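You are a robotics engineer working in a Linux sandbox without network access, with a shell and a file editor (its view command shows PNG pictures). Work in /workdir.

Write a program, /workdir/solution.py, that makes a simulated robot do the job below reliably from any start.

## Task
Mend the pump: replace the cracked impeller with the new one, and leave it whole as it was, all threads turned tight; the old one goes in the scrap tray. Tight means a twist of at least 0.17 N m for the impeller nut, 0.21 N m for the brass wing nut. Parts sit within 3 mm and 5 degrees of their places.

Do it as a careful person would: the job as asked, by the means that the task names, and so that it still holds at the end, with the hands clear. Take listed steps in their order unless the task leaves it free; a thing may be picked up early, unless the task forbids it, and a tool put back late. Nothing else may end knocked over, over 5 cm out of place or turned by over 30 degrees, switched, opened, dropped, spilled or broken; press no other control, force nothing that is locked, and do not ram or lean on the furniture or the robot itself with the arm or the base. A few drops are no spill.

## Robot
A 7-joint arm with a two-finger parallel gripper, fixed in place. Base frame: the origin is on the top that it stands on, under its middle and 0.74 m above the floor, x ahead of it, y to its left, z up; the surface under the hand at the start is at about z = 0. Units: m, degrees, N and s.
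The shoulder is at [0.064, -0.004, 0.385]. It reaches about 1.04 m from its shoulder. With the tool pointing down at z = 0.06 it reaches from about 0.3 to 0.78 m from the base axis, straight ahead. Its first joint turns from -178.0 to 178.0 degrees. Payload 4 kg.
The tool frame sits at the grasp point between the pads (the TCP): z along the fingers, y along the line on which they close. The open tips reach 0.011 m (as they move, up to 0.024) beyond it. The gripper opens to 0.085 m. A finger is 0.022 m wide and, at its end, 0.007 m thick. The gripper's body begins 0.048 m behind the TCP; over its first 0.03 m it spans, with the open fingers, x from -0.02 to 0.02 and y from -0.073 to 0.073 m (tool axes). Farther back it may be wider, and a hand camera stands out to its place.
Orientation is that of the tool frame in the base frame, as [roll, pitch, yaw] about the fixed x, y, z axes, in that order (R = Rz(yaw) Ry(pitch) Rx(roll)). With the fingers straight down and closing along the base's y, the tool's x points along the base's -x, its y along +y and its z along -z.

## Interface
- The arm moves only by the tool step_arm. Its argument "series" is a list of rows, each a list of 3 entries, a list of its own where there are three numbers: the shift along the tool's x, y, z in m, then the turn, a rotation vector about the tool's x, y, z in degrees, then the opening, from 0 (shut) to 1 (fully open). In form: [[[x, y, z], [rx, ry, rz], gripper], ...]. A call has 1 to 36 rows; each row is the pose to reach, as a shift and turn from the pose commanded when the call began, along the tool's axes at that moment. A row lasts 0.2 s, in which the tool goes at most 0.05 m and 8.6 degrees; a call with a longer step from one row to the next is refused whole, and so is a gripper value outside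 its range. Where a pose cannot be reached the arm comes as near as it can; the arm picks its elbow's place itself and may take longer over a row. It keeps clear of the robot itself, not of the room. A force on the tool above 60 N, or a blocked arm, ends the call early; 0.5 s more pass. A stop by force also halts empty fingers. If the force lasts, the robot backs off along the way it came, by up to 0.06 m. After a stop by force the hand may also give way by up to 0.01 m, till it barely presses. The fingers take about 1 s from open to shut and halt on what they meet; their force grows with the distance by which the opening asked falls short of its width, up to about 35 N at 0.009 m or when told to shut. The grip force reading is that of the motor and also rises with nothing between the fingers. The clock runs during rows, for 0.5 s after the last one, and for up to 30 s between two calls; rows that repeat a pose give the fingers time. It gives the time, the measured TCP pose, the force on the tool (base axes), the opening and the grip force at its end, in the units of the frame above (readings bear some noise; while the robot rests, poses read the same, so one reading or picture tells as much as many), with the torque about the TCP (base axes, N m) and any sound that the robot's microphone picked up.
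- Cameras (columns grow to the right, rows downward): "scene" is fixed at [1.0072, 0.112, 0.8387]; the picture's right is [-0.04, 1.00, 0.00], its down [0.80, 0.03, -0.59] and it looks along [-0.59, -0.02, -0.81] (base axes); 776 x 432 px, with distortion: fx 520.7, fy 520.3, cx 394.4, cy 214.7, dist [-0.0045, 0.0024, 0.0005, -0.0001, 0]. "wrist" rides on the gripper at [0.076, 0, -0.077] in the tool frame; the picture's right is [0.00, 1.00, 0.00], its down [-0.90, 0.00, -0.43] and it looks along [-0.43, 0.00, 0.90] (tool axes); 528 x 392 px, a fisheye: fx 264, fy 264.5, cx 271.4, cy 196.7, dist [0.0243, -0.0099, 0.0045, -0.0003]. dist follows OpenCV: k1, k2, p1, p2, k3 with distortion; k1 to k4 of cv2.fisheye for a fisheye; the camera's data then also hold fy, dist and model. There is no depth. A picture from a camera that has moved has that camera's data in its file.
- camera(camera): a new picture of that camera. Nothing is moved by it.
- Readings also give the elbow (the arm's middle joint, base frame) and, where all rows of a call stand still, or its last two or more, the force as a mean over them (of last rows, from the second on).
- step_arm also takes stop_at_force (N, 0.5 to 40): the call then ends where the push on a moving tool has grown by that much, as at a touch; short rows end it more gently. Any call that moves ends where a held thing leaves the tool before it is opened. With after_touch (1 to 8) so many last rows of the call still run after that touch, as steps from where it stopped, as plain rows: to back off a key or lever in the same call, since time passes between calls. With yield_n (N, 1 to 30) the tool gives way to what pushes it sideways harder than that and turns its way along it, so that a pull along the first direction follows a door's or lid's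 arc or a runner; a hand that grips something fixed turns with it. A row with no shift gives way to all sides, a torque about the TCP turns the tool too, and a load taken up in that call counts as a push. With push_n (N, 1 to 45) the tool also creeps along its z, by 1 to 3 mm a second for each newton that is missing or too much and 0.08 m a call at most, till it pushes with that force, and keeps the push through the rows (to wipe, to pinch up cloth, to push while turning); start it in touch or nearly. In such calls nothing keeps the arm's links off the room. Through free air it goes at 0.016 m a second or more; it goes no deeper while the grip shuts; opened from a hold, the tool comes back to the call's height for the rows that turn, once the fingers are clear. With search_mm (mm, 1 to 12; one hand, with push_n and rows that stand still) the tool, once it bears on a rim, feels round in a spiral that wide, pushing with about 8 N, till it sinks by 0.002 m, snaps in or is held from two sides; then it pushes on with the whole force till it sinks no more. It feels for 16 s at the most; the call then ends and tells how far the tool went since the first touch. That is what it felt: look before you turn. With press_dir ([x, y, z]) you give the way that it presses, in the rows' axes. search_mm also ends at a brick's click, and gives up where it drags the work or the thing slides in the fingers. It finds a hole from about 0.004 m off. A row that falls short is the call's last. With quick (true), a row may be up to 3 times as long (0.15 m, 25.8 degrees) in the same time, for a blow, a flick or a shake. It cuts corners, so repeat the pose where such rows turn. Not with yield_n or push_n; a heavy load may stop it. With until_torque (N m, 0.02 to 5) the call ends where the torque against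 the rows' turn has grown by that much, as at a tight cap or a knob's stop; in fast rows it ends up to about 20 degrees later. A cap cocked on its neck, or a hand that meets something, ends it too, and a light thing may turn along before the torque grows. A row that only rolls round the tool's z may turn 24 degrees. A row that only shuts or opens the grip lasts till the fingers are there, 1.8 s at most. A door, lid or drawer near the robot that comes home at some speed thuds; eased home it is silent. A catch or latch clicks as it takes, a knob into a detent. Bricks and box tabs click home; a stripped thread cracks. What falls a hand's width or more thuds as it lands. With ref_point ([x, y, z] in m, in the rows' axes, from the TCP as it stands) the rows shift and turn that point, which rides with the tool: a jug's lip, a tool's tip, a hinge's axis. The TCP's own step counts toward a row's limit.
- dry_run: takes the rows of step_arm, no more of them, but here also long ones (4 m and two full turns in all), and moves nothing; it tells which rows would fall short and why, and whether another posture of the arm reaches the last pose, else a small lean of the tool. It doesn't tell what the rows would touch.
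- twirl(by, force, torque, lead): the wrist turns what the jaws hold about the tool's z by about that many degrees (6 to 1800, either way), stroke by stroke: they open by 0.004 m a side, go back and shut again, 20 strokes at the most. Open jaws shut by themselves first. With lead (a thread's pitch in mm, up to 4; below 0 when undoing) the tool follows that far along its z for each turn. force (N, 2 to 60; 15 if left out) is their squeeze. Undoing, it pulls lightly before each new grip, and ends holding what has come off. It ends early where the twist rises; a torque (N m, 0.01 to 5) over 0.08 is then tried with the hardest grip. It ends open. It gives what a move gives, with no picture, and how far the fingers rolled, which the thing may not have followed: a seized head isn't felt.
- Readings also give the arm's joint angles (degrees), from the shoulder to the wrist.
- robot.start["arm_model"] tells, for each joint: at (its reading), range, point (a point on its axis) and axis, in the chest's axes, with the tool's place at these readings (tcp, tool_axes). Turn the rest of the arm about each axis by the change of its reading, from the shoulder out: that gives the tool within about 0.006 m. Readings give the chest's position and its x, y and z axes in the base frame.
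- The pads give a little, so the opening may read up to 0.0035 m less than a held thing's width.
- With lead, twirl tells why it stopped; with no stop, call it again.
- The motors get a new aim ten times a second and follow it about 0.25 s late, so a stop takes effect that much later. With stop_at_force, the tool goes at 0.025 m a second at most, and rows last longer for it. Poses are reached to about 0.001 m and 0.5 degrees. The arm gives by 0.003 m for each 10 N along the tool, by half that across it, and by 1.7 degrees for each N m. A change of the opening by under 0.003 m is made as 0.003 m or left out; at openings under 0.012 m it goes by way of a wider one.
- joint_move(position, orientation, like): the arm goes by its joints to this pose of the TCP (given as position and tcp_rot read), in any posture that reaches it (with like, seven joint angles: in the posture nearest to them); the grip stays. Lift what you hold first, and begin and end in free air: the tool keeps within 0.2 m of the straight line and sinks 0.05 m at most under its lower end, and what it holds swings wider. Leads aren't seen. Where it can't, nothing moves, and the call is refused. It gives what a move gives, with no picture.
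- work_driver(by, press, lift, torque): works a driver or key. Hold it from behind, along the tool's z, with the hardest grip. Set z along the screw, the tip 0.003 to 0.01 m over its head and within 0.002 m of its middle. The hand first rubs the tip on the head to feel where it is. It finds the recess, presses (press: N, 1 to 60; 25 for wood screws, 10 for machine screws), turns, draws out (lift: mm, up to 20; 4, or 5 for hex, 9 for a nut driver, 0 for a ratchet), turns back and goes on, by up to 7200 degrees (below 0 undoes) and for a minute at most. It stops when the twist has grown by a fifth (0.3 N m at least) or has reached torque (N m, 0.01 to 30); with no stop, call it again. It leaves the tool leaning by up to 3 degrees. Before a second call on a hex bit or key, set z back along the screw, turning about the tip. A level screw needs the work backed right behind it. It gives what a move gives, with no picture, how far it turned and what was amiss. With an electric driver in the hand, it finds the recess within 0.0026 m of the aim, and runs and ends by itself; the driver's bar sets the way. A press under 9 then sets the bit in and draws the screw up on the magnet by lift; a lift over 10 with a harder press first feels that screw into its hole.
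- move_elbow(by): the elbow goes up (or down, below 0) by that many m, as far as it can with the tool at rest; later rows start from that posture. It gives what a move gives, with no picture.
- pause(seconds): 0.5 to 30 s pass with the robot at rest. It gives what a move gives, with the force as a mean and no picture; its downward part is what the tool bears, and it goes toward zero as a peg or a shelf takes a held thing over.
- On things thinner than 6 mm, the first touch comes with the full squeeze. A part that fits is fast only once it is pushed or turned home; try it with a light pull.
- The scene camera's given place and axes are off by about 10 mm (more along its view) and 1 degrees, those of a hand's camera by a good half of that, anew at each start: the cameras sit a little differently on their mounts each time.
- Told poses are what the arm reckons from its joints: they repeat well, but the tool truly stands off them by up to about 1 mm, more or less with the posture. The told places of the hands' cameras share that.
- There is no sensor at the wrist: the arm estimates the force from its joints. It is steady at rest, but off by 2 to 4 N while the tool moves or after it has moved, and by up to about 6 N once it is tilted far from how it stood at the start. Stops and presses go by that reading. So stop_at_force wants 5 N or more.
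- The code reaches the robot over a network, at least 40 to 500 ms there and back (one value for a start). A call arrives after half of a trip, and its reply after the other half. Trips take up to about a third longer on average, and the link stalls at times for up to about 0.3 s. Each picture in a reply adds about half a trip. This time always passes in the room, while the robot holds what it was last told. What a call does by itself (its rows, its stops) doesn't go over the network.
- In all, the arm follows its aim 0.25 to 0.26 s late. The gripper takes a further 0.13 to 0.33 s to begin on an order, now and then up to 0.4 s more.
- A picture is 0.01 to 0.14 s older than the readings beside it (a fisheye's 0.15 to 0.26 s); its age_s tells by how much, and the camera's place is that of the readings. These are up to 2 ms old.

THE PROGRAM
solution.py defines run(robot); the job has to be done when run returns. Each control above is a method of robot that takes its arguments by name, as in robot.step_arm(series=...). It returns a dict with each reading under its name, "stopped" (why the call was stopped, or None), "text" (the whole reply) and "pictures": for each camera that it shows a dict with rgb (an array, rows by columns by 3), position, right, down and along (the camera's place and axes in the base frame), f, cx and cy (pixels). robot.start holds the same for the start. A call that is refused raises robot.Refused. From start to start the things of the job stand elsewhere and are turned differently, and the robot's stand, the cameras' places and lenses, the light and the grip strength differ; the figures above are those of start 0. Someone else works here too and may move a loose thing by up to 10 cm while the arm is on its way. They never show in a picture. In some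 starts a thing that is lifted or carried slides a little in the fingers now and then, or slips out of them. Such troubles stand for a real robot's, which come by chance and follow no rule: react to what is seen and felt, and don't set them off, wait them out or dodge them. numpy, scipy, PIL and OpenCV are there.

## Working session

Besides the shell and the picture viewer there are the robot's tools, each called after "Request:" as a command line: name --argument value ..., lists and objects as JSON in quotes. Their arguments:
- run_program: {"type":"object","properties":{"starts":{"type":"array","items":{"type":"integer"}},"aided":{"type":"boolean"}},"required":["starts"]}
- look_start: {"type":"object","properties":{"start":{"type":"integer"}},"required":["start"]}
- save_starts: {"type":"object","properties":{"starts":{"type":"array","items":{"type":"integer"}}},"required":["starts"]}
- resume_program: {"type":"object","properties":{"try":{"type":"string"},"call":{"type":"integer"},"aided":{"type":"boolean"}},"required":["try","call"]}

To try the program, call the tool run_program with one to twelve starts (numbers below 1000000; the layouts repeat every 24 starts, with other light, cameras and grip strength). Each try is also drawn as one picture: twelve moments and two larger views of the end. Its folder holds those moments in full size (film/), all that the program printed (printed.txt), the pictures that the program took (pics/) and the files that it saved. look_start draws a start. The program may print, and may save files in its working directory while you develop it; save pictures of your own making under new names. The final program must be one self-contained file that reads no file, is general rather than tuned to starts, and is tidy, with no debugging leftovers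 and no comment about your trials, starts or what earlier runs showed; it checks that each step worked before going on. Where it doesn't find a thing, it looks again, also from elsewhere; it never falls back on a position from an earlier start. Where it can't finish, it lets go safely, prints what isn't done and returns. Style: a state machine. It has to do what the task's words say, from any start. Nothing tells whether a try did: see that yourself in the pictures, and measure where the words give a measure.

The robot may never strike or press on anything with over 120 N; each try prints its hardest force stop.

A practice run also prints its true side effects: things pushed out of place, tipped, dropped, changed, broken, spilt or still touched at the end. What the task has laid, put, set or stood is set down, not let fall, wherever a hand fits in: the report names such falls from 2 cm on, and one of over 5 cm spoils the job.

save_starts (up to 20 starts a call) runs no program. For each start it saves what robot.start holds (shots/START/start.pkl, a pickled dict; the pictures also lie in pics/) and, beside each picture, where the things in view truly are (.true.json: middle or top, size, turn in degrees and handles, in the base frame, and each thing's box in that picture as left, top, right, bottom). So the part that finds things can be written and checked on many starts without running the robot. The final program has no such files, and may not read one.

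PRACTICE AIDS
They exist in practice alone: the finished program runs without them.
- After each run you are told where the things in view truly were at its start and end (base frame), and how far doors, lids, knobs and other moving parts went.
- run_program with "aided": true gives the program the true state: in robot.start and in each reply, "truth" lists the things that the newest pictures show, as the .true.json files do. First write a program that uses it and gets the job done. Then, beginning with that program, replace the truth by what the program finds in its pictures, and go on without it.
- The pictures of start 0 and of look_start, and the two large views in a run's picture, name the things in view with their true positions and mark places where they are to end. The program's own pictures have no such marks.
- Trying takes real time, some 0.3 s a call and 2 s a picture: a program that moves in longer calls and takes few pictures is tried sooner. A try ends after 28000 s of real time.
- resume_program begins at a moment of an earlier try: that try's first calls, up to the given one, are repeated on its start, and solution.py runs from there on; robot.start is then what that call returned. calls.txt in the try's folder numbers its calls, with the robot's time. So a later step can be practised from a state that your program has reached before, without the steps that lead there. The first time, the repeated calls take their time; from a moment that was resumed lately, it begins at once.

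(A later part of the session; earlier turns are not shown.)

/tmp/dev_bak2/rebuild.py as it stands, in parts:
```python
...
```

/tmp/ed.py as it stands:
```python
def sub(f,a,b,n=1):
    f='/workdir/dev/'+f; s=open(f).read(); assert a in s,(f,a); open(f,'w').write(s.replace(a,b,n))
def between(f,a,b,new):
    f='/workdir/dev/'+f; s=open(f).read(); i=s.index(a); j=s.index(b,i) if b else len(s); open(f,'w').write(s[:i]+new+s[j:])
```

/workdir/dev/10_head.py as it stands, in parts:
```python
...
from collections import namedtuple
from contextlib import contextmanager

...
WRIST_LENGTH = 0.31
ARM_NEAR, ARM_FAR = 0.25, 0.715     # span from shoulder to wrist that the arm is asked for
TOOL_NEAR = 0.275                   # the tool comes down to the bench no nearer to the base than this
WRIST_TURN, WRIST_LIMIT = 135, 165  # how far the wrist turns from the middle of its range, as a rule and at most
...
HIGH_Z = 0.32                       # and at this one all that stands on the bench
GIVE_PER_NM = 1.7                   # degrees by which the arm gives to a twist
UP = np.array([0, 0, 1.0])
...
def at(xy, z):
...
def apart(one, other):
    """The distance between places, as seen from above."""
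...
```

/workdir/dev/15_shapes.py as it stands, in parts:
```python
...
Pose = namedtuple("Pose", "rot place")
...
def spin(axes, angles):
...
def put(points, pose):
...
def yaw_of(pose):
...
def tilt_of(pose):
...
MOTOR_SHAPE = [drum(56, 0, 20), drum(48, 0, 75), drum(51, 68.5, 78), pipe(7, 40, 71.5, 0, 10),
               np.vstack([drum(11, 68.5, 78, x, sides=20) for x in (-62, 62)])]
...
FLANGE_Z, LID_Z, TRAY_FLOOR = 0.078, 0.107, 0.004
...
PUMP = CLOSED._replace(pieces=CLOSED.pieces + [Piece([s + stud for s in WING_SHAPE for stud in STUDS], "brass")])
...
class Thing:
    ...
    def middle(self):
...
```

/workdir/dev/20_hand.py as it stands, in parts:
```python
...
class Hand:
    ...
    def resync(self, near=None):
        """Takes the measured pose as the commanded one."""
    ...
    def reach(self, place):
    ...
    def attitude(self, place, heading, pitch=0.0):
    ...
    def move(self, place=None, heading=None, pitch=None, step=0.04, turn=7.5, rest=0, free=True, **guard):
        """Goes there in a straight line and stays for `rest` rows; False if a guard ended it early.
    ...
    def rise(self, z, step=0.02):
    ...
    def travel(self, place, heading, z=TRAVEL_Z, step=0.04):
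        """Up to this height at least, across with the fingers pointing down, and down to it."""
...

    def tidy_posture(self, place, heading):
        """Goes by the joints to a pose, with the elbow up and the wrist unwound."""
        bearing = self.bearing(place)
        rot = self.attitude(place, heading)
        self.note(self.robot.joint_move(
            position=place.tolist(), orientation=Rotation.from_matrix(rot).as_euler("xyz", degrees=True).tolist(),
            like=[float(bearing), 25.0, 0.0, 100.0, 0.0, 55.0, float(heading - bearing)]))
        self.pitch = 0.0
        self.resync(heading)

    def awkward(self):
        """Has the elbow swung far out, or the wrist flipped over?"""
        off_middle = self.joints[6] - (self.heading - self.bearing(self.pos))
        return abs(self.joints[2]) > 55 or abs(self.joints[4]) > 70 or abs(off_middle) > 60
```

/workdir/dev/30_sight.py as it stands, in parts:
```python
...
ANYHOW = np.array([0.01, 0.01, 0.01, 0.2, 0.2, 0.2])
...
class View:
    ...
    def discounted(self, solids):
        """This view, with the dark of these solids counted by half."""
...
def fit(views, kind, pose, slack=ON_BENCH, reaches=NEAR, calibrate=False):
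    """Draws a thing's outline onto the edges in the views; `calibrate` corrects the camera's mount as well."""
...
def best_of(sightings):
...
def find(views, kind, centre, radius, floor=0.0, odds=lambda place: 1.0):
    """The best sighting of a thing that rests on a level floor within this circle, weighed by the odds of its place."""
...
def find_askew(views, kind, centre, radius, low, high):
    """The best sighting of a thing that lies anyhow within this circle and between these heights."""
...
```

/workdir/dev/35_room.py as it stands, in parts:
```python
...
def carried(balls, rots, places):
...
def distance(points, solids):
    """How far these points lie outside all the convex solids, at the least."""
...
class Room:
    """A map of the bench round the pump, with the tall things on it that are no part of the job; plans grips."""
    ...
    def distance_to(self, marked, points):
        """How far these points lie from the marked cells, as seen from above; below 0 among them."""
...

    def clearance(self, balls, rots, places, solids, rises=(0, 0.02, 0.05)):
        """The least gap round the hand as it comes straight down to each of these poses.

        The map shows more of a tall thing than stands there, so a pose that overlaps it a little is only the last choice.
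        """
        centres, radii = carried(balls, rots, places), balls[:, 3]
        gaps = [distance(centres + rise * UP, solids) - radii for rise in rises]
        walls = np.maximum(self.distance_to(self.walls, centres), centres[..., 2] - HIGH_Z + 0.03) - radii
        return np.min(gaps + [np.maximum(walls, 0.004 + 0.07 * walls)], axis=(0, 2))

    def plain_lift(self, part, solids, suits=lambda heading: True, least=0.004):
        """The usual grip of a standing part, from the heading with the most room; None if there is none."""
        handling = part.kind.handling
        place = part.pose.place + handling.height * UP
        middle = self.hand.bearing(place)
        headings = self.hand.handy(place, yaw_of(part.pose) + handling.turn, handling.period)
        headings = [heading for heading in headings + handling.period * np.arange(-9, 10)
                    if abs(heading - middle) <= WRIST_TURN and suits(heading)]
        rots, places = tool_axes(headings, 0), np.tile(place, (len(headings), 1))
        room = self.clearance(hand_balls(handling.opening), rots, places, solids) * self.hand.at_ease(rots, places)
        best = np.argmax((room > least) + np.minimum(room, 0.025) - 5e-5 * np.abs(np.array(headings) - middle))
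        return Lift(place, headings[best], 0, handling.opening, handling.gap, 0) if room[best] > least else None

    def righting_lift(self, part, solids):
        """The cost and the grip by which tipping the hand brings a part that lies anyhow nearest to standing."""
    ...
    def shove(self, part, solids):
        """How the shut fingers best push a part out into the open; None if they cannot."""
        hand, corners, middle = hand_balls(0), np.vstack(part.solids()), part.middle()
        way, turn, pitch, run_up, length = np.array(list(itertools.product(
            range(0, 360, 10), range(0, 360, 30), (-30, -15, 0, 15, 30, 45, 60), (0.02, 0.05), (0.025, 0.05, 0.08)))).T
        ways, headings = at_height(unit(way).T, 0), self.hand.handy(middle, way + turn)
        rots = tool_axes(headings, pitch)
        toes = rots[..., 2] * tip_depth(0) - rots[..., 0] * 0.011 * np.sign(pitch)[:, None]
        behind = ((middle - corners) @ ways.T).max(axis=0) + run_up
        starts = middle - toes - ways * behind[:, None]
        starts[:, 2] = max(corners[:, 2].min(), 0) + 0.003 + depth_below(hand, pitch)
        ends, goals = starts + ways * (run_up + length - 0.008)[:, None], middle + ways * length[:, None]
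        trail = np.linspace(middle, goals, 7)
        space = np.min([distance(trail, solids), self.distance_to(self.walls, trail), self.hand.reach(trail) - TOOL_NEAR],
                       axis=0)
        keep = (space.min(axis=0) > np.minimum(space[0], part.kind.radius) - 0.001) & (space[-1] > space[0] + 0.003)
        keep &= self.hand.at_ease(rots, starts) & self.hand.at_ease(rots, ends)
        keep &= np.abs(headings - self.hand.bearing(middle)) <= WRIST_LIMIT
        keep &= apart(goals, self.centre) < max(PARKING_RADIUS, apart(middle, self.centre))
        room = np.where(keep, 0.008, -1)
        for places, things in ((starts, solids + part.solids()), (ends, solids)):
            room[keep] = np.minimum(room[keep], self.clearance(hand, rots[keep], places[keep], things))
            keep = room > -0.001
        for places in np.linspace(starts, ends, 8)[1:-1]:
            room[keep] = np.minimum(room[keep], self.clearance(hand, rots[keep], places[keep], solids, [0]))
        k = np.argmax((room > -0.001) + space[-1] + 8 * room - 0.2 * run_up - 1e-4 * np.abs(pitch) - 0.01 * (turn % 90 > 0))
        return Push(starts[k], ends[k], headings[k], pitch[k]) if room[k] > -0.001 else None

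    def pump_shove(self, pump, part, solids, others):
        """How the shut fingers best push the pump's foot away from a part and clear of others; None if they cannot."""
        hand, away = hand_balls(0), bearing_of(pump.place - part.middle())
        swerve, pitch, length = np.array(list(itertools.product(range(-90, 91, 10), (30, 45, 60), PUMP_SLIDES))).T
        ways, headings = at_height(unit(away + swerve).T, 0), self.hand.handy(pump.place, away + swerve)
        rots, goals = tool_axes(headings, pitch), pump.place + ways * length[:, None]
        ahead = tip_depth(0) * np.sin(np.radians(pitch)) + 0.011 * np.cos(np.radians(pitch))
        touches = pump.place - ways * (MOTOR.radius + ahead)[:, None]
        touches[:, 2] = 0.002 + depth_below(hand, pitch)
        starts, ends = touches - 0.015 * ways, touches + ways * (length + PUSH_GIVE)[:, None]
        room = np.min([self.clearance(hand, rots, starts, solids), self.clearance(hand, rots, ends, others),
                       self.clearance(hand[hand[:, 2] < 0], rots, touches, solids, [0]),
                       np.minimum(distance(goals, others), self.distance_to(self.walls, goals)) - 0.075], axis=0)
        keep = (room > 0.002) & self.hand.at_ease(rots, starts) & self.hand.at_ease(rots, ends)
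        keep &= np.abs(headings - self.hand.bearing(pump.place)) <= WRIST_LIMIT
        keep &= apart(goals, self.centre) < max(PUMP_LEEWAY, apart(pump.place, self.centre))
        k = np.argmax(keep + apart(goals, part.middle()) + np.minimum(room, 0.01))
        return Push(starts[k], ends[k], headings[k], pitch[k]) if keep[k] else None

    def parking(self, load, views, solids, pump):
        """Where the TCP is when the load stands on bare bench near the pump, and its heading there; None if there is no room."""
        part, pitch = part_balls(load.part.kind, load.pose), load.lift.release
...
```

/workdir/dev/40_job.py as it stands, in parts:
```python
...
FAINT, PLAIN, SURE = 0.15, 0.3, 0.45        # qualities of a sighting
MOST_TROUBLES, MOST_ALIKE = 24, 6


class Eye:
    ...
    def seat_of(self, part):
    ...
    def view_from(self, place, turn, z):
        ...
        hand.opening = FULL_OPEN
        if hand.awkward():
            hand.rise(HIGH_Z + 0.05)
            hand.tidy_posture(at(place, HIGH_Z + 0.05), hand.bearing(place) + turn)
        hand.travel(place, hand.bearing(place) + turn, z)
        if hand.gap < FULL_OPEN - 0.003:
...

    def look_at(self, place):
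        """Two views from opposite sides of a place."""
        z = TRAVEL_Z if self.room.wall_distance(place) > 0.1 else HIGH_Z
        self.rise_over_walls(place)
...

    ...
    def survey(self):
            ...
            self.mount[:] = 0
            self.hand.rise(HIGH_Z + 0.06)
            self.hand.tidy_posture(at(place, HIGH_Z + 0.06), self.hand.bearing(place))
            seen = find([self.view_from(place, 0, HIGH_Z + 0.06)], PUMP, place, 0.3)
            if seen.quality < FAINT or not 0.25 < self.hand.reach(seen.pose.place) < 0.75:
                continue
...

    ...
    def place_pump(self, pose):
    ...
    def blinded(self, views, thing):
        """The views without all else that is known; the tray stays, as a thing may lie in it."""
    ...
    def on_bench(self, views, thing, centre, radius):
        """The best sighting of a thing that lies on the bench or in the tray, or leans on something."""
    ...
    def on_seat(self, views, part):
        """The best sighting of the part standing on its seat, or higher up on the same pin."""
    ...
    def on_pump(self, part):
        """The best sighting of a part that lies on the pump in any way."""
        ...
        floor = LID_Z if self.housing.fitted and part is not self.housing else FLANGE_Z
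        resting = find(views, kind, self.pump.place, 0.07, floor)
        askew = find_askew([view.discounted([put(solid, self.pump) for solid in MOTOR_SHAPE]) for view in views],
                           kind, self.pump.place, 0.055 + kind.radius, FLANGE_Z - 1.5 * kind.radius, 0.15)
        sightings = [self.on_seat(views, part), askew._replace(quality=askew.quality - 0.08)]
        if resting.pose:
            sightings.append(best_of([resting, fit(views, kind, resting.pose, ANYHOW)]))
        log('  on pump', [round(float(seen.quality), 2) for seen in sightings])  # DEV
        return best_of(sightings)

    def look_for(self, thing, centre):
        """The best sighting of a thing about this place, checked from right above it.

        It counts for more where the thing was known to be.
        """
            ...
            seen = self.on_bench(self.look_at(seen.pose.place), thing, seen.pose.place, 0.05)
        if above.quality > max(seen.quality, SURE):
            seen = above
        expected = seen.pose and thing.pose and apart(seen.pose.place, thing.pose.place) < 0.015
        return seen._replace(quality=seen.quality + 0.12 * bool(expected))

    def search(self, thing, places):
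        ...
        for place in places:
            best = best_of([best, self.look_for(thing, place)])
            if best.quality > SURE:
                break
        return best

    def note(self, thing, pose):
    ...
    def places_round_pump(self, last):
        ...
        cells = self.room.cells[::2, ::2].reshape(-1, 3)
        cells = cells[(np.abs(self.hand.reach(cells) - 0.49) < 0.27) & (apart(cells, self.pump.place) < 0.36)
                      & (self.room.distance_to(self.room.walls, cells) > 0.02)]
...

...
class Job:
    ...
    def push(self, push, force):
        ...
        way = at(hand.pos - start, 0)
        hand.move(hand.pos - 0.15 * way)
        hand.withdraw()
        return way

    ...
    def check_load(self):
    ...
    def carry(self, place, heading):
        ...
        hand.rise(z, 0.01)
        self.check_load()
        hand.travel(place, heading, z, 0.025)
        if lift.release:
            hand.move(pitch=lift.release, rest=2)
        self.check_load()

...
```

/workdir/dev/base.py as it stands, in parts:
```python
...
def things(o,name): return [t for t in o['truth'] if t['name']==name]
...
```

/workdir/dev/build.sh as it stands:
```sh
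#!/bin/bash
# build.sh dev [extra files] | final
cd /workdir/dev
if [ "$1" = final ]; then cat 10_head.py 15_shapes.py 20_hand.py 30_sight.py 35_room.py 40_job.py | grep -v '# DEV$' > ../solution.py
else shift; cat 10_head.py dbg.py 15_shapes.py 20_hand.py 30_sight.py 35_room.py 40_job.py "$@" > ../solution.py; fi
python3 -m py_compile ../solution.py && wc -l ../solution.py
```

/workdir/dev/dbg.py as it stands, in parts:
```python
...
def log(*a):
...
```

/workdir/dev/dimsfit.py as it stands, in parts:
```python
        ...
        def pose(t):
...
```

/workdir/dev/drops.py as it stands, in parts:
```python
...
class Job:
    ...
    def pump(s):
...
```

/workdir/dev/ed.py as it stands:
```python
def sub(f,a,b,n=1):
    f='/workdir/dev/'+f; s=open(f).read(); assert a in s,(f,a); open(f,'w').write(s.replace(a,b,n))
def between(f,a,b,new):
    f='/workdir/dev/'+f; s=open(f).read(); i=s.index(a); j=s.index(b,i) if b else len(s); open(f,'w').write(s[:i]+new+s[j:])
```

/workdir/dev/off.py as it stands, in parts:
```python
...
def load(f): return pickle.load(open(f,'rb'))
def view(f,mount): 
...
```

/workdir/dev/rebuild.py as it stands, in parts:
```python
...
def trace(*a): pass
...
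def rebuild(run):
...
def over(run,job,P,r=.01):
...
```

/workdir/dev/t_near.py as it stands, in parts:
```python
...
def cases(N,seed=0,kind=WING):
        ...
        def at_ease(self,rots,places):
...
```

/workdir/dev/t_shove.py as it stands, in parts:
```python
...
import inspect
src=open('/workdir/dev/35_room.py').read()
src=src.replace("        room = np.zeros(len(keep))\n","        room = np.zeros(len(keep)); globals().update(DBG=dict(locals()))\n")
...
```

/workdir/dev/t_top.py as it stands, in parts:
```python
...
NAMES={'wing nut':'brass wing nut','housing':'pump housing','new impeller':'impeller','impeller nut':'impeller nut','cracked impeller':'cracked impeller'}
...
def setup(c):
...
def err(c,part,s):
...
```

```bash
cd /workdir; cat > /tmp/t8.py <<'E'
import glob,re,numpy as np
for pat in ('025','028','029'):
    J=[]
    for d in sorted(glob.glob(f'/workdir/runs/{pat}_*')):
        mine=[]
        for l in open(d+'/trace.txt'):
            v=[float(x) for x in re.findall(r'-?\d+\.\d+',l)][:22]
            if v[13]>.002 and v[14]>15 and v[3]>.165: mine.append(v)
        mine=np.array(mine); J.append(mine)
        j=mine[:,15:22]; print(d[-7:],'n',len(j),'j2max %.0f j3 %.0f j5 %.0f j6min %.0f'%(j[:,1].max(),abs(j[:,2]).max(),abs(j[:,4]).max(),j[:,5].min()),(abs(j[:,2])>55).sum(),(abs(j[:,4])>70).sum(),end=' || ')
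    print()
E
python3 /tmp/t8.py | sed 's/|| /\n/g'
```

```text
tart120 n 42 j2max 80 j3 61 j5 53 j6min 10 1 0 
tart122 n 43 j2max 70 j3 54 j5 50 j6min 4 0 0 
tart123 n 32 j2max 74 j3 55 j5 50 j6min 34 0 0 
tart124 n 32 j2max 70 j3 54 j5 50 j6min 30 0 0 
tart126 n 32 j2max 71 j3 55 j5 50 j6min 38 0 0 
tart127 n 32 j2max 70 j3 54 j5 50 j6min 34 0 0 
tart129 n 30 j2max 55 j3 56 j5 52 j6min 28 2 0 
tart130 n 32 j2max 68 j3 51 j5 46 j6min 27 0 0 
tart131 n 31 j2max 72 j3 52 j5 49 j6min 36 0 0 
tart132 n 10 j2max 73 j3 58 j5 53 j6min 42 1 0 
tart133 n 30 j2max 70 j3 51 j5 46 j6min 34 0 0 
tart134 n 36 j2max 71 j3 59 j5 54 j6min 23 1 0 

tart150 n 55 j2max 89 j3 75 j5 113 j6min 26 5 1 
tart151 n 39 j2max 74 j3 55 j5 52 j6min 34 0 0 
tart152 n 47 j2max 86 j3 73 j5 66 j6min -16 2 0 
tart153 n 37 j2max 78 j3 57 j5 60 j6min -12 2 0 
tart154 n 38 j2max 98 j3 78 j5 48 j6min 15 1 0 
tart155 n 80 j2max 95 j3 73 j5 70 j6min -27 7 0 
tart156 n 5 j2max 67 j3 60 j5 56 j6min 34 2 0 
tart157 n 44 j2max 91 j3 75 j5 50 j6min 35 1 0 
tart158 n 4 j2max 66 j3 59 j5 54 j6min 56 1 0 
tart159 n 43 j2max 73 j3 62 j5 57 j6min 19 3 0 
tart160 n 77 j2max 77 j3 64 j5 57 j6min 6 8 0 
tart161 n 86 j2max 85 j3 71 j5 60 j6min 2 7 0 

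tart153 n 62 j2max 89 j3 70 j5 56 j6min 28 3 0 
tart154 n 72 j2max 85 j3 62 j5 56 j6min 23 4 0 
tart156 n 60 j2max 88 j3 74 j5 73 j6min -25 4 2 
tart158 n 8 j2max 66 j3 59 j5 54 j6min 46 1 0 
tart162 n 46 j2max 70 j3 63 j5 64 j6min 5 1 0 
tart163 n 11 j2max 77 j3 55 j5 50 j6min 42 1 0 
tart164 n 10 j2max 76 j3 60 j5 54 j6min 24 2 0 
tart165 n 68 j2max 90 j3 82 j5 80 j6min -9 9 1 
tart166 n 58 j2max 80 j3 54 j5 48 j6min -6 0 0 
tart167 n 41 j2max 93 j3 69 j5 73 j6min -17 8 1 
tart168 n 23 j2max 100 j3 81 j5 44 j6min 35 1 0 
tart169 n 67 j2max 98 j3 121 j5 136 j6min -118 34 29 
```

```bash
cd /workdir; cat > /tmp/e.py <<'E'
exec(open('/workdir/dev/ed.py').read())
sub('10_head.py','TOOL_NEAR = 0.275 ','TOOL_NEAR = 0.22  ')
sub('10_head.py','from contextlib import contextmanager','from contextlib import contextmanager, suppress')
between('20_hand.py','    def tidy_posture(',None,'''    def tidy_posture(self, place, heading):
        """Goes high up and then by the joints to over a place, with the elbow up and the wrist unwound, if there is a way."""
        place, bearing = at(place, POSTURE_Z), self.bearing(place)
        turns = Rotation.from_matrix(self.attitude(place, heading)).as_euler("xyz", degrees=True)
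        like = [float(bearing), 25.0, 0.0, 100.0, 0.0, 55.0, float(heading - bearing)]
        self.rise(POSTURE_Z)
        with suppress(self.robot.Refused):
            self.note(self.robot.joint_move(position=place.tolist(), orientation=turns.tolist(), like=like))
            self.pitch = 0.0
            self.resync(heading)

    def awkwardness(self):
        """Degrees by which the elbow has swung too far out, or the wrist flipped over."""
        off_middle = self.joints[6] - (self.heading - self.bearing(self.pos))
        return max(abs(self.joints[2]) - 55, abs(self.joints[4]) - 70, abs(off_middle) - 60)


''')
sub('10_head.py','''GIVE_PER_NM''','''POSTURE_Z = 0.38                    # here the arm may change its posture
GIVE_PER_NM''')
sub('40_job.py','''        if hand.awkward():
            hand.rise(HIGH_Z + 0.05)
            hand.tidy_posture(at(place, HIGH_Z + 0.05), hand.bearing(place) + turn)
''','''        if hand.awkwardness() > 0:
            hand.tidy_posture(place, hand.bearing(place) + turn)
''')
sub('40_job.py','''            self.hand.rise(HIGH_Z + 0.06)
            self.hand.tidy_posture(at(place, HIGH_Z + 0.06), self.hand.bearing(place))
            seen = find([self.view_from(place, 0, HIGH_Z + 0.06)], PUMP, place, 0.3)
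''','''            self.hand.tidy_posture(place, self.hand.bearing(place))
            seen = find([self.view_from(place, 0, POSTURE_Z)], PUMP, place, 0.3)
''')
sub('40_job.py','''        self.check_load()
        hand.travel(place, heading, z, 0.025)
''','''        self.check_load()
        if hand.awkwardness() > 20:
            hand.tidy_posture(place, heading)
        hand.travel(place, heading, z, 0.025)
''')
sub('40_job.py','''        """Two views from opposite sides of a place."""
''','''        """Two views from opposite sides of a place; the hand stays over the bench round the pump."""
        way = place[:2] - self.pump.place[:2]
        place = at(self.pump.place[:2] + way * ROAM / max(np.linalg.norm(way), ROAM), 0)
''')
sub('40_job.py','''(apart(cells, self.pump.place) < 0.36)''','''(apart(cells, self.pump.place) < ROAM)''')
sub('40_job.py','''MOST_TROUBLES, MOST_ALIKE = 24, 6
''','''MOST_TROUBLES, MOST_ALIKE = 24, 6
ROAM = 0.35                                 # how far from the pump the hand goes to look
''')
sub('40_job.py','''            best = best_of([best, self.look_for(thing, place)])
''','''            try:
                best = best_of([best, self.look_for(thing, place)])
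            except Trouble as trouble:
                print(f"A look for the {thing.kind.name} failed: {trouble}")
''')
between('40_job.py','''        resting = find(views, kind, self.pump.place, 0.07, floor)''','''        log('  on pump''','''        resting = find(views, kind, self.pump.place, 0.07, floor)
        beside = [view.discounted([put(solid, self.pump) for solid in MOTOR_SHAPE]) for view in views]
        askew = find_askew(beside, kind, self.pump.place, 0.055 + kind.radius, FLANGE_Z - 1.5 * kind.radius, 0.15)
        sightings = [self.on_seat(views, part), resting]
        for seen, doubt in ((resting, 0.0), (askew, 0.08)):
            if seen.pose:
                seen = fit(views, kind, seen.pose, ANYHOW)
                sightings.append(seen._replace(quality=seen.quality - doubt))
''')
sub('40_job.py','''        if above.quality > max(seen.quality, SURE):
            seen = above
''','''        if above.quality > max(seen.quality, PLAIN):
            return above
''')
sub('40_job.py','''        It counts for more where the thing was known to be.''','''        On the bench it counts for more where the thing was known to be.''')
# exact descent test
between('35_room.py','''    def clearance(self''','''    def plain_lift''','''    def clearance(self, balls, rots, places, solids, from_above=True):
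        """The least gap round the hand in each of these poses, and as it comes straight down to them.

        The map shows more of a tall thing than stands there, so a pose that overlaps it a little is only the last choice.
        """
        centres, radii = carried(balls, rots, places), balls[:, 3]
        if from_above:
            solids = [np.vstack([solid, solid - 0.2 * UP]) for solid in solids]
        walls = np.maximum(self.distance_to(self.walls, centres), centres[..., 2] - HIGH_Z + 0.03) - radii
        return np.minimum(distance(centres, solids) - radii, np.maximum(walls, 0.004 + 0.07 * walls)).min(axis=1)

''')
sub('35_room.py','solids, [0])','solids, False)',2)
sub('35_room.py','''self.clearance(hand, rots, ends, others),''','''self.clearance(hand, rots, ends, others),''')
E
python3 /tmp/e.py; grep -n 'awkward\|\[0\])' dev/[234]*.py | cut -c1-170; tail -c 300 dev/20_hand.py | cat -A | tail -5; tail -c 200 dev/30_sight.py | cat -A | tail -4;  tail -c 200 dev/15_shapes.py | cat -A | tail -4; tail -c 200 dev/35_room.py | cat -A | tail -4
```

```text
dev/20_hand.py:164:            raise Trouble("the move ended early: " + reply["stopped"].split(";")[0])
dev/20_hand.py:244:    def awkwardness(self):
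dev/30_sight.py:38:        across, down = np.abs(cols - self.centre[0]) / self.focal[0], (rows - self.centre[1]) / self.focal[1]
dev/30_sight.py:114:            loop = np.append(hull, hull[0])
dev/35_room.py:126:        return min(plans, key=lambda plan: plan[0])
dev/40_job.py:37:        if hand.awkwardness() > 0:
dev/40_job.py:464:        if hand.awkwardness() > 20:
        """Degrees by which the elbow has swung too far out, or the wrist flipped over."""$
        off_middle = self.joints[6] - (self.heading - self.bearing(self.pos))$
        return max(abs(self.joints[2]) - 55, abs(self.joints[4]) - 70, abs(off_middle) - 60)$
$
$
                   for place in patches(views, kind, centre, radius, heights)[:2]$
                   for pose in any_poses(views, kind, place, low))$
$
$
    def middle(self):$
        return put(self.kind.height / 2 * UP, self.pose)$
$
$
        best = max(choices + list(possible[::len(possible) // 24 + 1]), key=worth)$
        return places[best], headings[best]$
$
$
```

```bash
cd /workdir; cat > /tmp/t9.py <<'E'
import sys; a=sys.argv; sys.argv=['x']
exec(open('/workdir/dev/t_top.py').read().split("if __name__")[0])
import collections; res=collections.defaultdict(list)
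for run in a[1:]:
    d='/workdir/runs/'+run; job0=rebuild(run); P=job0.eye.pump; ns=over(run,job0,P.place,.004); pairs=[]
    for n in ns:
        if n>7 and n+1 in ns and not (pairs and pairs[-1]==n-1): pairs.append(n)
    prev=None
    for n in pairs:
        T={}
        for k in (n,n+1):
            for t in load(f'{d}/{k:03d}_v.pkl').get('truth',[]): T[t['name'],tuple(t.get('centre',()))]=t
        T=[t for t in T.values() if t['name'] in NAMES.values()]
        up=[t for t in T if t['centre'][2]>.055]; key=sorted(t['name'] for t in up)
        if any((t.get('tilt') or 0)>6 for t in up): prev=None; continue
        if prev and prev[1]==key or prev and len(key)<len(prev[1]):
            near=sorted([t for t in T if t['centre'][2]<.055],key=lambda t:apart(np.array(t['centre']),P.place))
            gone=[t for t in near if t['name'] in prev[1] and (t['name'] not in key or 'wing' in t['name'])] or near
            if gone:
                c=dict(run=run,n=n,tidy=prev[0],t=gone[0],fitted=up,all=T,pump=tuple(P),mount=job0.eye.mount.copy(),cells=job0.eye.room.cells,walls=job0.eye.room.walls)
                job,part=setup(c)
                if part: s=job.eye.on_pump(part); res[part.kind.name].append('%.2f'%s.quality+('(%s#%d %s)'%(run[-3:],n,err(c,part,s)[6:]) if s.quality>.3 else ''))
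        prev=(n,key)
for k,v in res.items(): print(k,' '.join(v))
E
(OMP_NUM_THREADS=1 timeout 560 python3 /tmp/t9.py 029_start153 029_start162 029_start166 028_start157 > /tmp/a.txt 2>&1 & OMP_NUM_THREADS=1 timeout 560 python3 /tmp/t9.py 028_start152 028_start160 028_start161 029_start154 > /tmp/b.txt 2>&1; wait); cat /tmp/a.txt /tmp/b.txt
```

```text
wing nut 0.00 0.06 0.00 0.00 0.36(153#40 d163 t114) 0.35(153#44 d169 t123) 0.34(153#60 d157 t16) 0.03 0.00 0.00 0.00 0.59(153#128 d180 t5) 0.60(153#136 d228 t6) 0.03 0.02 0.02 0.04 0.04 0.04 0.00 0.04 0.04 0.61(162#110 d230 t7) 0.54(162#118 d218 t10) 0.00 0.00 0.00 0.00 0.45(166#36 d155 t114) 0.34(166#50 d149 t175) 0.48(166#54 d152 t115) 0.00 0.00 0.00 0.04 0.05 0.05 0.38(157#40 d180 t128) 0.40(157#44 d179 t144) 0.00 0.00 0.00 0.00 0.00 0.57(157#102 d176 t5) 0.55(157#110 d223 t6)
impeller nut 0.16 0.24 0.10 0.19 0.10 0.13
cracked impeller 0.00 0.00
housing 0.14 0.69(162#42 d2 t0) 0.71(162#64 d2 t0)
new impeller 0.01
wing nut 0.11 0.00 0.00 0.06 0.06 0.01 0.26 0.01 0.18 0.07 0.00 0.00 0.06 0.00 0.00 0.46(160#52 d165 t21) 0.00 0.00 0.00 0.00 0.00 0.05 0.53(160#166 d168 t18) 0.51(160#170 d168 t16) 0.52(160#178 d221 t15) 0.00 0.04 0.05 0.07 0.04 0.04 0.00 0.00 0.00 0.00 0.61(161#158 d247 t5) 0.69(161#168 d256 t4) 0.00 0.00 0.00 0.06 0.44(154#82 d176 t118) 0.00 0.00
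impeller nut 0.11 0.12 0.03 0.11 0.32(161#64 d184 t88) 0.01 0.00 0.18 0.07 0.01 0.15
cracked impeller 0.00 0.00
housing 0.15 0.18 0.15
new impeller 0.00 0.01 0.01
```

```bash
cd /workdir; cat > /tmp/e.py <<'E'
exec(open('/workdir/dev/ed.py').read())
between('40_job.py','''    def place_pump(self''','''    def blinded(''','''    def place_pump(self, pose):
        """Notes where the pump stands; the parts on it go with it."""
        turn, self.pump = yaw_of(pose) - yaw_of(self.pump or pose), pose
        for part in self.things:
            if part.fitted:
                seat = self.seat_of(part)
                part.pose = Pose(spin("z", turn) @ (part.pose or seat).rot, seat.place)

''')
E
python3 /tmp/e.py; cat > /tmp/t3.py <<'E'
exec(open('/workdir/dev/rebuild.py').read())
def fmt(l): return l and [np.round(x,3).tolist() for x in l]
def trial(job,w):
  eye=job.eye
  for k in range(3):
    t0=time.time(); sol=eye.solids(but=[w]); a=eye.room.plain_lift(w,sol) if tilt_of(w.pose)<1 else None; b=eye.room.righting_lift(w,sol)[1]; c=eye.room.shove(w,sol); print('  ',fmt(a),fmt(b),fmt(c),'%.1fs'%(time.time()-t0))
    if a or b or c: break
    p=eye.room.pump_shove(eye.pump,w,eye.solids(),[s for t in eye.things if not t.fitted and t is not w for s in t.solids()]); print('   pump',fmt(p))
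    if not p: break
    d=p.end-p.start; L=np.linalg.norm(d); eye.place_pump(eye.pump._replace(place=eye.pump.place+d/L*(L-.015-.013)))
for run,k,n,c in (('029_start154',0,14,(.42,-.07)),('029_start154',1,46,(.552,-.109)),('029_start163',1,28,(.616,.135)),('028_start156',1,36,(.36,.56)),('029_start156',1,-1,(.334,.566))):
    job=rebuild(run); eye=job.eye; w=job.wings[k]; w.fitted=False
    if n<0: n=over(run,job,np.array(c),.01)[-2]
    if k and '029_start156'!=run: job.wings[0].fitted=False; job.wings[0].pose=None
    s=eye.on_bench(job.views(n,n+1),w,np.array([*c,0]),.06); w.pose=s.pose; print(run,k,s.quality,(w.middle()-eye.pump.place)@eye.pump.rot); trial(job,w)
for run in ('029_start168','028_start152'):
    job=rebuild(run); w=job.eye.things[-1]; print(run,job.hand.reach(w.pose.place)); trial(job,w)
E
OMP_NUM_THREADS=1 python3 /tmp/t3.py; (OMP_NUM_THREADS=1 timeout 500 python3 /tmp/t1.py 0 > /tmp/a.txt 2>&1 & OMP_NUM_THREADS=1 timeout 500 python3 /tmp/t1.py 1 > /tmp/b.txt 2>&1; wait); paste /tmp/a.txt /tmp/b.txt
```

```text
3: pump -1 bare -1 both 0	2: pump 0 bare -1 both 0
4: pump 0 bare -1 both 0	6: pump 0 bare -1 both 0
6: pump 1 bare 3	8: pump 0 bare -1 both 0
9: pump 0 bare 0	19: pump 0 bare -1 both 0
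17: pump 0 bare 2	22: pump 0 bare -1 both 0
19: pump -1 bare -1 both 0	24: pump -1 bare -1 both 0
21: pump 0 bare 0	34: pump 1 bare 3
22: pump 1 bare -1 both 1	37: pump 0 bare -1 both 0
23: pump 0 bare -1 both 0	39: pump 1 bare -1 both 0
26: pump 1 bare 1	113.21740937232971
27: pump 1 bare 3	
28: pump 0 bare 2	
30: pump 0 bare -1 both 0	
38: pump 1 bare -1 both 1	
160.49298453330994	Traceback (most recent call last):
  File "/tmp/t3.py", line 15, in <module>
    s=eye.on_bench(job.views(n,n+1),w,np.array([*c,0]),.06); w.pose=s.pose; print(run,k,s.quality,(w.middle()-eye.pump.place)@eye.pump.rot); trial(job,w)
                                                                                                   ~~~~~~~~^^
  File "<string>", line 122, in middle
  File "<string>", line 23, in put
AttributeError: 'NoneType' object has no attribute 'rot'
```

```bash
cd /workdir; grep -n 'found#1[35] ' runs/029_start154/log.txt | cut -c1-140; P=$(grep 'found#15 ' runs/029_start154/log.txt | sed 's/.*nut \[ *\([^ ]*\) *\([^ ]*\) .*\] tilt.*/\1,\2/'); echo $P; sed -i "s/(.42,-.07)/($P)/" /tmp/t3.py; OMP_NUM_THREADS=1 python3 /tmp/t3.py
```

```text
14:  found#13 wing nut [0.3197 0.0038 0.0078] tilt 90 q0.85  ERR [-0.  1.  1.] yaw 1 truetilt 90
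16:  found#15 wing nut [0.3197 0.0039 0.0078] tilt 90 q0.98  ERR [-0.  1.  1.] yaw 1 truetilt 90
0.3197,0.0039
029_start154 0 0.8561785 [-0.17069734  0.07541973  0.007781  ]
   None [[0.315, 0.013, 0.024], 116.335, 0.0, 0.051, 0.029, 60] [[0.29, -0.021, 0.029], [0.36, 0.038, 0.029], 40.0, -15.0] 2.2s
029_start154 1 0.81556123 [ 0.06134208 -0.03752147  0.00663489]
   None None [[0.587, -0.063, 0.028], [0.541, -0.143, 0.028], 120.0, 45.0] 2.6s
029_start163 1 0.8812682 [ 0.04059401 -0.06831635  0.00663489]
   None None [[0.579, 0.071, 0.024], [0.638, 0.141, 0.024], 110.0, 60.0] 2.2s
028_start156 1 0.83291847 [ 0.06995041 -0.03787937  0.01      ]
   None None None 1.9s
   pump [[0.413, 0.459, 0.027], [0.351, 0.48, 0.027], 161.328, 45.0]
   None [[0.363, 0.565, 0.035], 64.621, 0.0, 0.026, 0.004, 0] [[0.334, 0.57, 0.029], [0.366, 0.551, 0.029], 60.0, -15.0] 1.8s
029_start156 1 0.8271336 [ 0.07611163 -0.01141773  0.01      ]
   None None None 1.8s
   pump None
029_start168 0.2575968611263062
   [[0.317, 0.008, 0.04], 30.0, 0, 0.05, 0.022, 0] [[0.317, 0.002, 0.041], -90.0, 0.0, 0.045, 0.023, 0] [[0.278, 0.031, 0.029], [0.358, -0.015, 0.029], -30.0, -30.0] 1.8s
028_start152 0.23352825345372058
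   None [[0.138, -0.231, 0.038], -90.0, -15.0, 0.045, 0.023, -15] [[0.089, -0.221, 0.028], [0.18, -0.237, 0.028], 80.0, 45.0] 0.6s
```

```bash
cd /workdir; cat > /tmp/e.py <<'E'
exec(open('/workdir/dev/ed.py').read())
sub('40_job.py','''        hand.move(hand.pos - 0.15 * way)
''','''        hand.move(start, step=0.01)
''')
E
python3 /tmp/e.py; cat > /tmp/t10.py <<'E'
import sys; sys.argv=['x']
src=open('/workdir/dev/t_near.py').read().split("if __name__")[0]; exec(src)
s=open('/workdir/dev/35_room.py').read(); i=s.index('    def pump_shove'); j=s.index('    def parking')
body=s[i:j].replace("        k = np.argmax(keep","""        rr=np.array([self.clearance(hand, rots, starts, solids), self.clearance(hand, rots, ends, others),self.clearance(hand[hand[:, 2] < 0], rots, touches, solids, False),distance(goals, others)-.075, self.distance_to(self.walls, goals) - 0.075])
        for q in range(len(rots)):
            if length[q]==.025 and swerve[q]%30==0: print('   ',swerve[q],pitch[q],(rr[:,q]*1000).round().clip(-99,99),self.hand.at_ease(rots,starts)[q],(self.hand.reach(starts-WRIST_LENGTH*rots[...,2])[q]).round(2),round(headings[q] - self.hand.bearing(pump.place)))
        k = np.argmax(keep""")
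exec('class X:\n'+body); Room.pump_shove=X.pump_shove
for seed,want in ((0,(3,19)),(1,(24,))):
  for n,job,part in cases(25,seed=seed):
    if n in want:
        eye=job.eye; print(n,'reach',job.hand.reach(eye.pump.place),'rel yaw',yaw_of(eye.pump)-job.hand.bearing(eye.pump.place),((part.middle()-eye.pump.place)@eye.pump.rot).round(3))
        print(eye.room.pump_shove(eye.pump,part,eye.solids(),[s for t in eye.things if not t.fitted and t is not part for s in t.solids()]))
E
OMP_NUM_THREADS=1 python3 /tmp/t10.py
```

```text
3 reach 0.4653670379388725 rel yaw 16.65481539469488 [0.071 0.019 0.007]
    -90.0 30.0 [-11.  69.  -0.  33.  85.] True 0.63 122
    -90.0 45.0 [-11.  77.  15.  33.  85.] True 0.69 122
    -90.0 60.0 [-11.  83.  10.  33.  85.] False 0.73 122
    -60.0 30.0 [11. 55.  2. 36. 92.] True 0.69 152
    -60.0 45.0 [15. 55. 15. 36. 92.] False 0.76 152
    -60.0 60.0 [15. 46. 21. 36. 92.] False 0.81 152
    -30.0 30.0 [-0. 37. -0. 35. 99.] False 0.71 -178
    -30.0 45.0 [ 3. 14.  1. 35. 99.] False 0.78 -178
    -30.0 60.0 [-12.   7. -15.  35.  99.] False 0.83 -178
    0.0 30.0 [-6. 37. -0. 45. 99.] True 0.69 -148
    0.0 45.0 [-5. 19.  1. 45. 99.] False 0.75 -148
    0.0 60.0 [-17.  13. -20.  45.  99.] False 0.8 -148
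    30.0 30.0 [ 0.  3.  1. 48. 99.] True 0.62 -118
    30.0 45.0 [-3. -1. -3. 48. 99.] True 0.67 -118
    30.0 60.0 [-3. -4. -4. 48. 99.] False 0.72 -118
    60.0 30.0 [-2.  0. -1. 44. 99.] True 0.52 -88
    60.0 45.0 [-5. -3. -4. 44. 99.] True 0.55 -88
    60.0 60.0 [-8. -8. -8. 44. 99.] True 0.58 -88
    90.0 30.0 [-1.  0. -0. 35. 99.] True 0.4 -58
    90.0 45.0 [-3. -3. -3. 35. 99.] True 0.4 -58
    90.0 60.0 [-3. -3. -3. 35. 99.] True 0.41 -58
None
19 reach 0.5551183297279959 rel yaw 28.416143547231627 [0.059 0.041 0.008]
    -90.0 30.0 [ 5. 74.  2. 99. 99.] False 0.78 153
    -90.0 45.0 [ 7. 58. 15. 99. 99.] False 0.85 153
    -90.0 60.0 [ 7. 45. 21. 99. 99.] False 0.9 153
    -60.0 30.0 [-0. 37. -0. 99. 99.] False 0.8 -177
    -60.0 45.0 [14. 23.  9. 99. 99.] False 0.87 -177
    -60.0 60.0 [-1. 17. -1. 99. 99.] False 0.92 -177
    -30.0 30.0 [-1. 37. -0. 99. 99.] False 0.77 -147
    -30.0 45.0 [-1. 13.  1. 99. 99.] False 0.84 -147
    -30.0 60.0 [ -3.   6. -17.  99.  99.] False 0.88 -147
    0.0 30.0 [-2. 20.  2. 99. 99.] True 0.7 -117
    0.0 45.0 [-2. 25.  5. 99. 99.] False 0.75 -117
    0.0 60.0 [-2. 17.  0. 99. 99.] False 0.79 -117
    30.0 30.0 [ 0.  1.  0. 99. 99.] True 0.59 -87
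    30.0 45.0 [-3. -3. -3. 99. 99.] True 0.62 -87
    30.0 60.0 [-3. -3. -3. 99. 99.] True 0.65 -87
    60.0 30.0 [-0.  2.  0. 99. 99.] True 0.47 -57
    60.0 45.0 [-3. -3. -3. 99. 99.] True 0.46 -57
    60.0 60.0 [-8. -5. -7. 99. 99.] True 0.47 -57
    90.0 30.0 [ 4. 30.  2. 92. 99.] True 0.35 -27
    90.0 45.0 [ 1.  3.  2. 92. 99.] False 0.31 -27
    90.0 60.0 [-2.  1. -0. 92. 99.] False 0.28 -27
None
24 reach 0.5031100177893498 rel yaw 26.70215903523608 [ 0.071 -0.015  0.007]
    -90.0 30.0 [ 8. 89.  2. 28. 92.] True 0.61 105
    -90.0 45.0 [11. 99. 15. 28. 92.] True 0.66 105
    -90.0 60.0 [11. 99. 21. 28. 92.] False 0.69 105
    -60.0 30.0 [-12.  63.  -2.  37.  92.] True 0.7 135
    -60.0 45.0 [-12.  71.  15.  37.  92.] False 0.76 135
    -60.0 60.0 [-12.  77.  13.  37.  92.] False 0.8 135
    -30.0 30.0 [11. 49.  2. 39. 99.] False 0.74 165
    -30.0 45.0 [15. 48. 11. 39. 99.] False 0.81 165
    -30.0 60.0 [15. 36. 10. 39. 99.] False 0.86 165
    0.0 30.0 [-3. 37. -0. 35. 99.] False 0.75 -165
    0.0 45.0 [ 0. 13.  1. 35. 99.] False 0.81 -165
    0.0 60.0 [-22.   6. -20.  35.  99.] False 0.86 -165
    30.0 30.0 [-0. 37. -0. 43. 99.] True 0.7 -135
    30.0 45.0 [ 6. 22.  3. 43. 99.] False 0.76 -135
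    30.0 60.0 [-19.  16. -16.  43.  99.] False 0.8 -135
    60.0 30.0 [ 1.  3.  2. 45. 99.] True 0.62 -105
    60.0 45.0 [-3.  0. -2. 45. 99.] True 0.66 -105
    60.0 60.0 [-4. -3. -4. 45. 99.] False 0.7 -105
    90.0 30.0 [-1.  0.  0. 41. 99.] True 0.5 -75
    90.0 45.0 [-5. -3. -4. 41. 99.] True 0.52 -75
    90.0 60.0 [-8. -8. -8. 41. 99.] True 0.54 -75
Push(start=array([0.59042143, 0.07424273, 0.02659364]), end=array([0.55532084, 0.12895058, 0.02659364]), heading=np.float64(122.68425392930877), pitch=np.float64(45.0))
```

```bash
cd /workdir; cat > /tmp/e.py <<'E'
exec(open('/workdir/dev/ed.py').read())
sub('35_room.py','touches, solids, False),','touches, solids, False) + 0.003,')
E
python3 /tmp/e.py; dev/build.sh dev stage.py
```

```text
1680 ../solution.py
```

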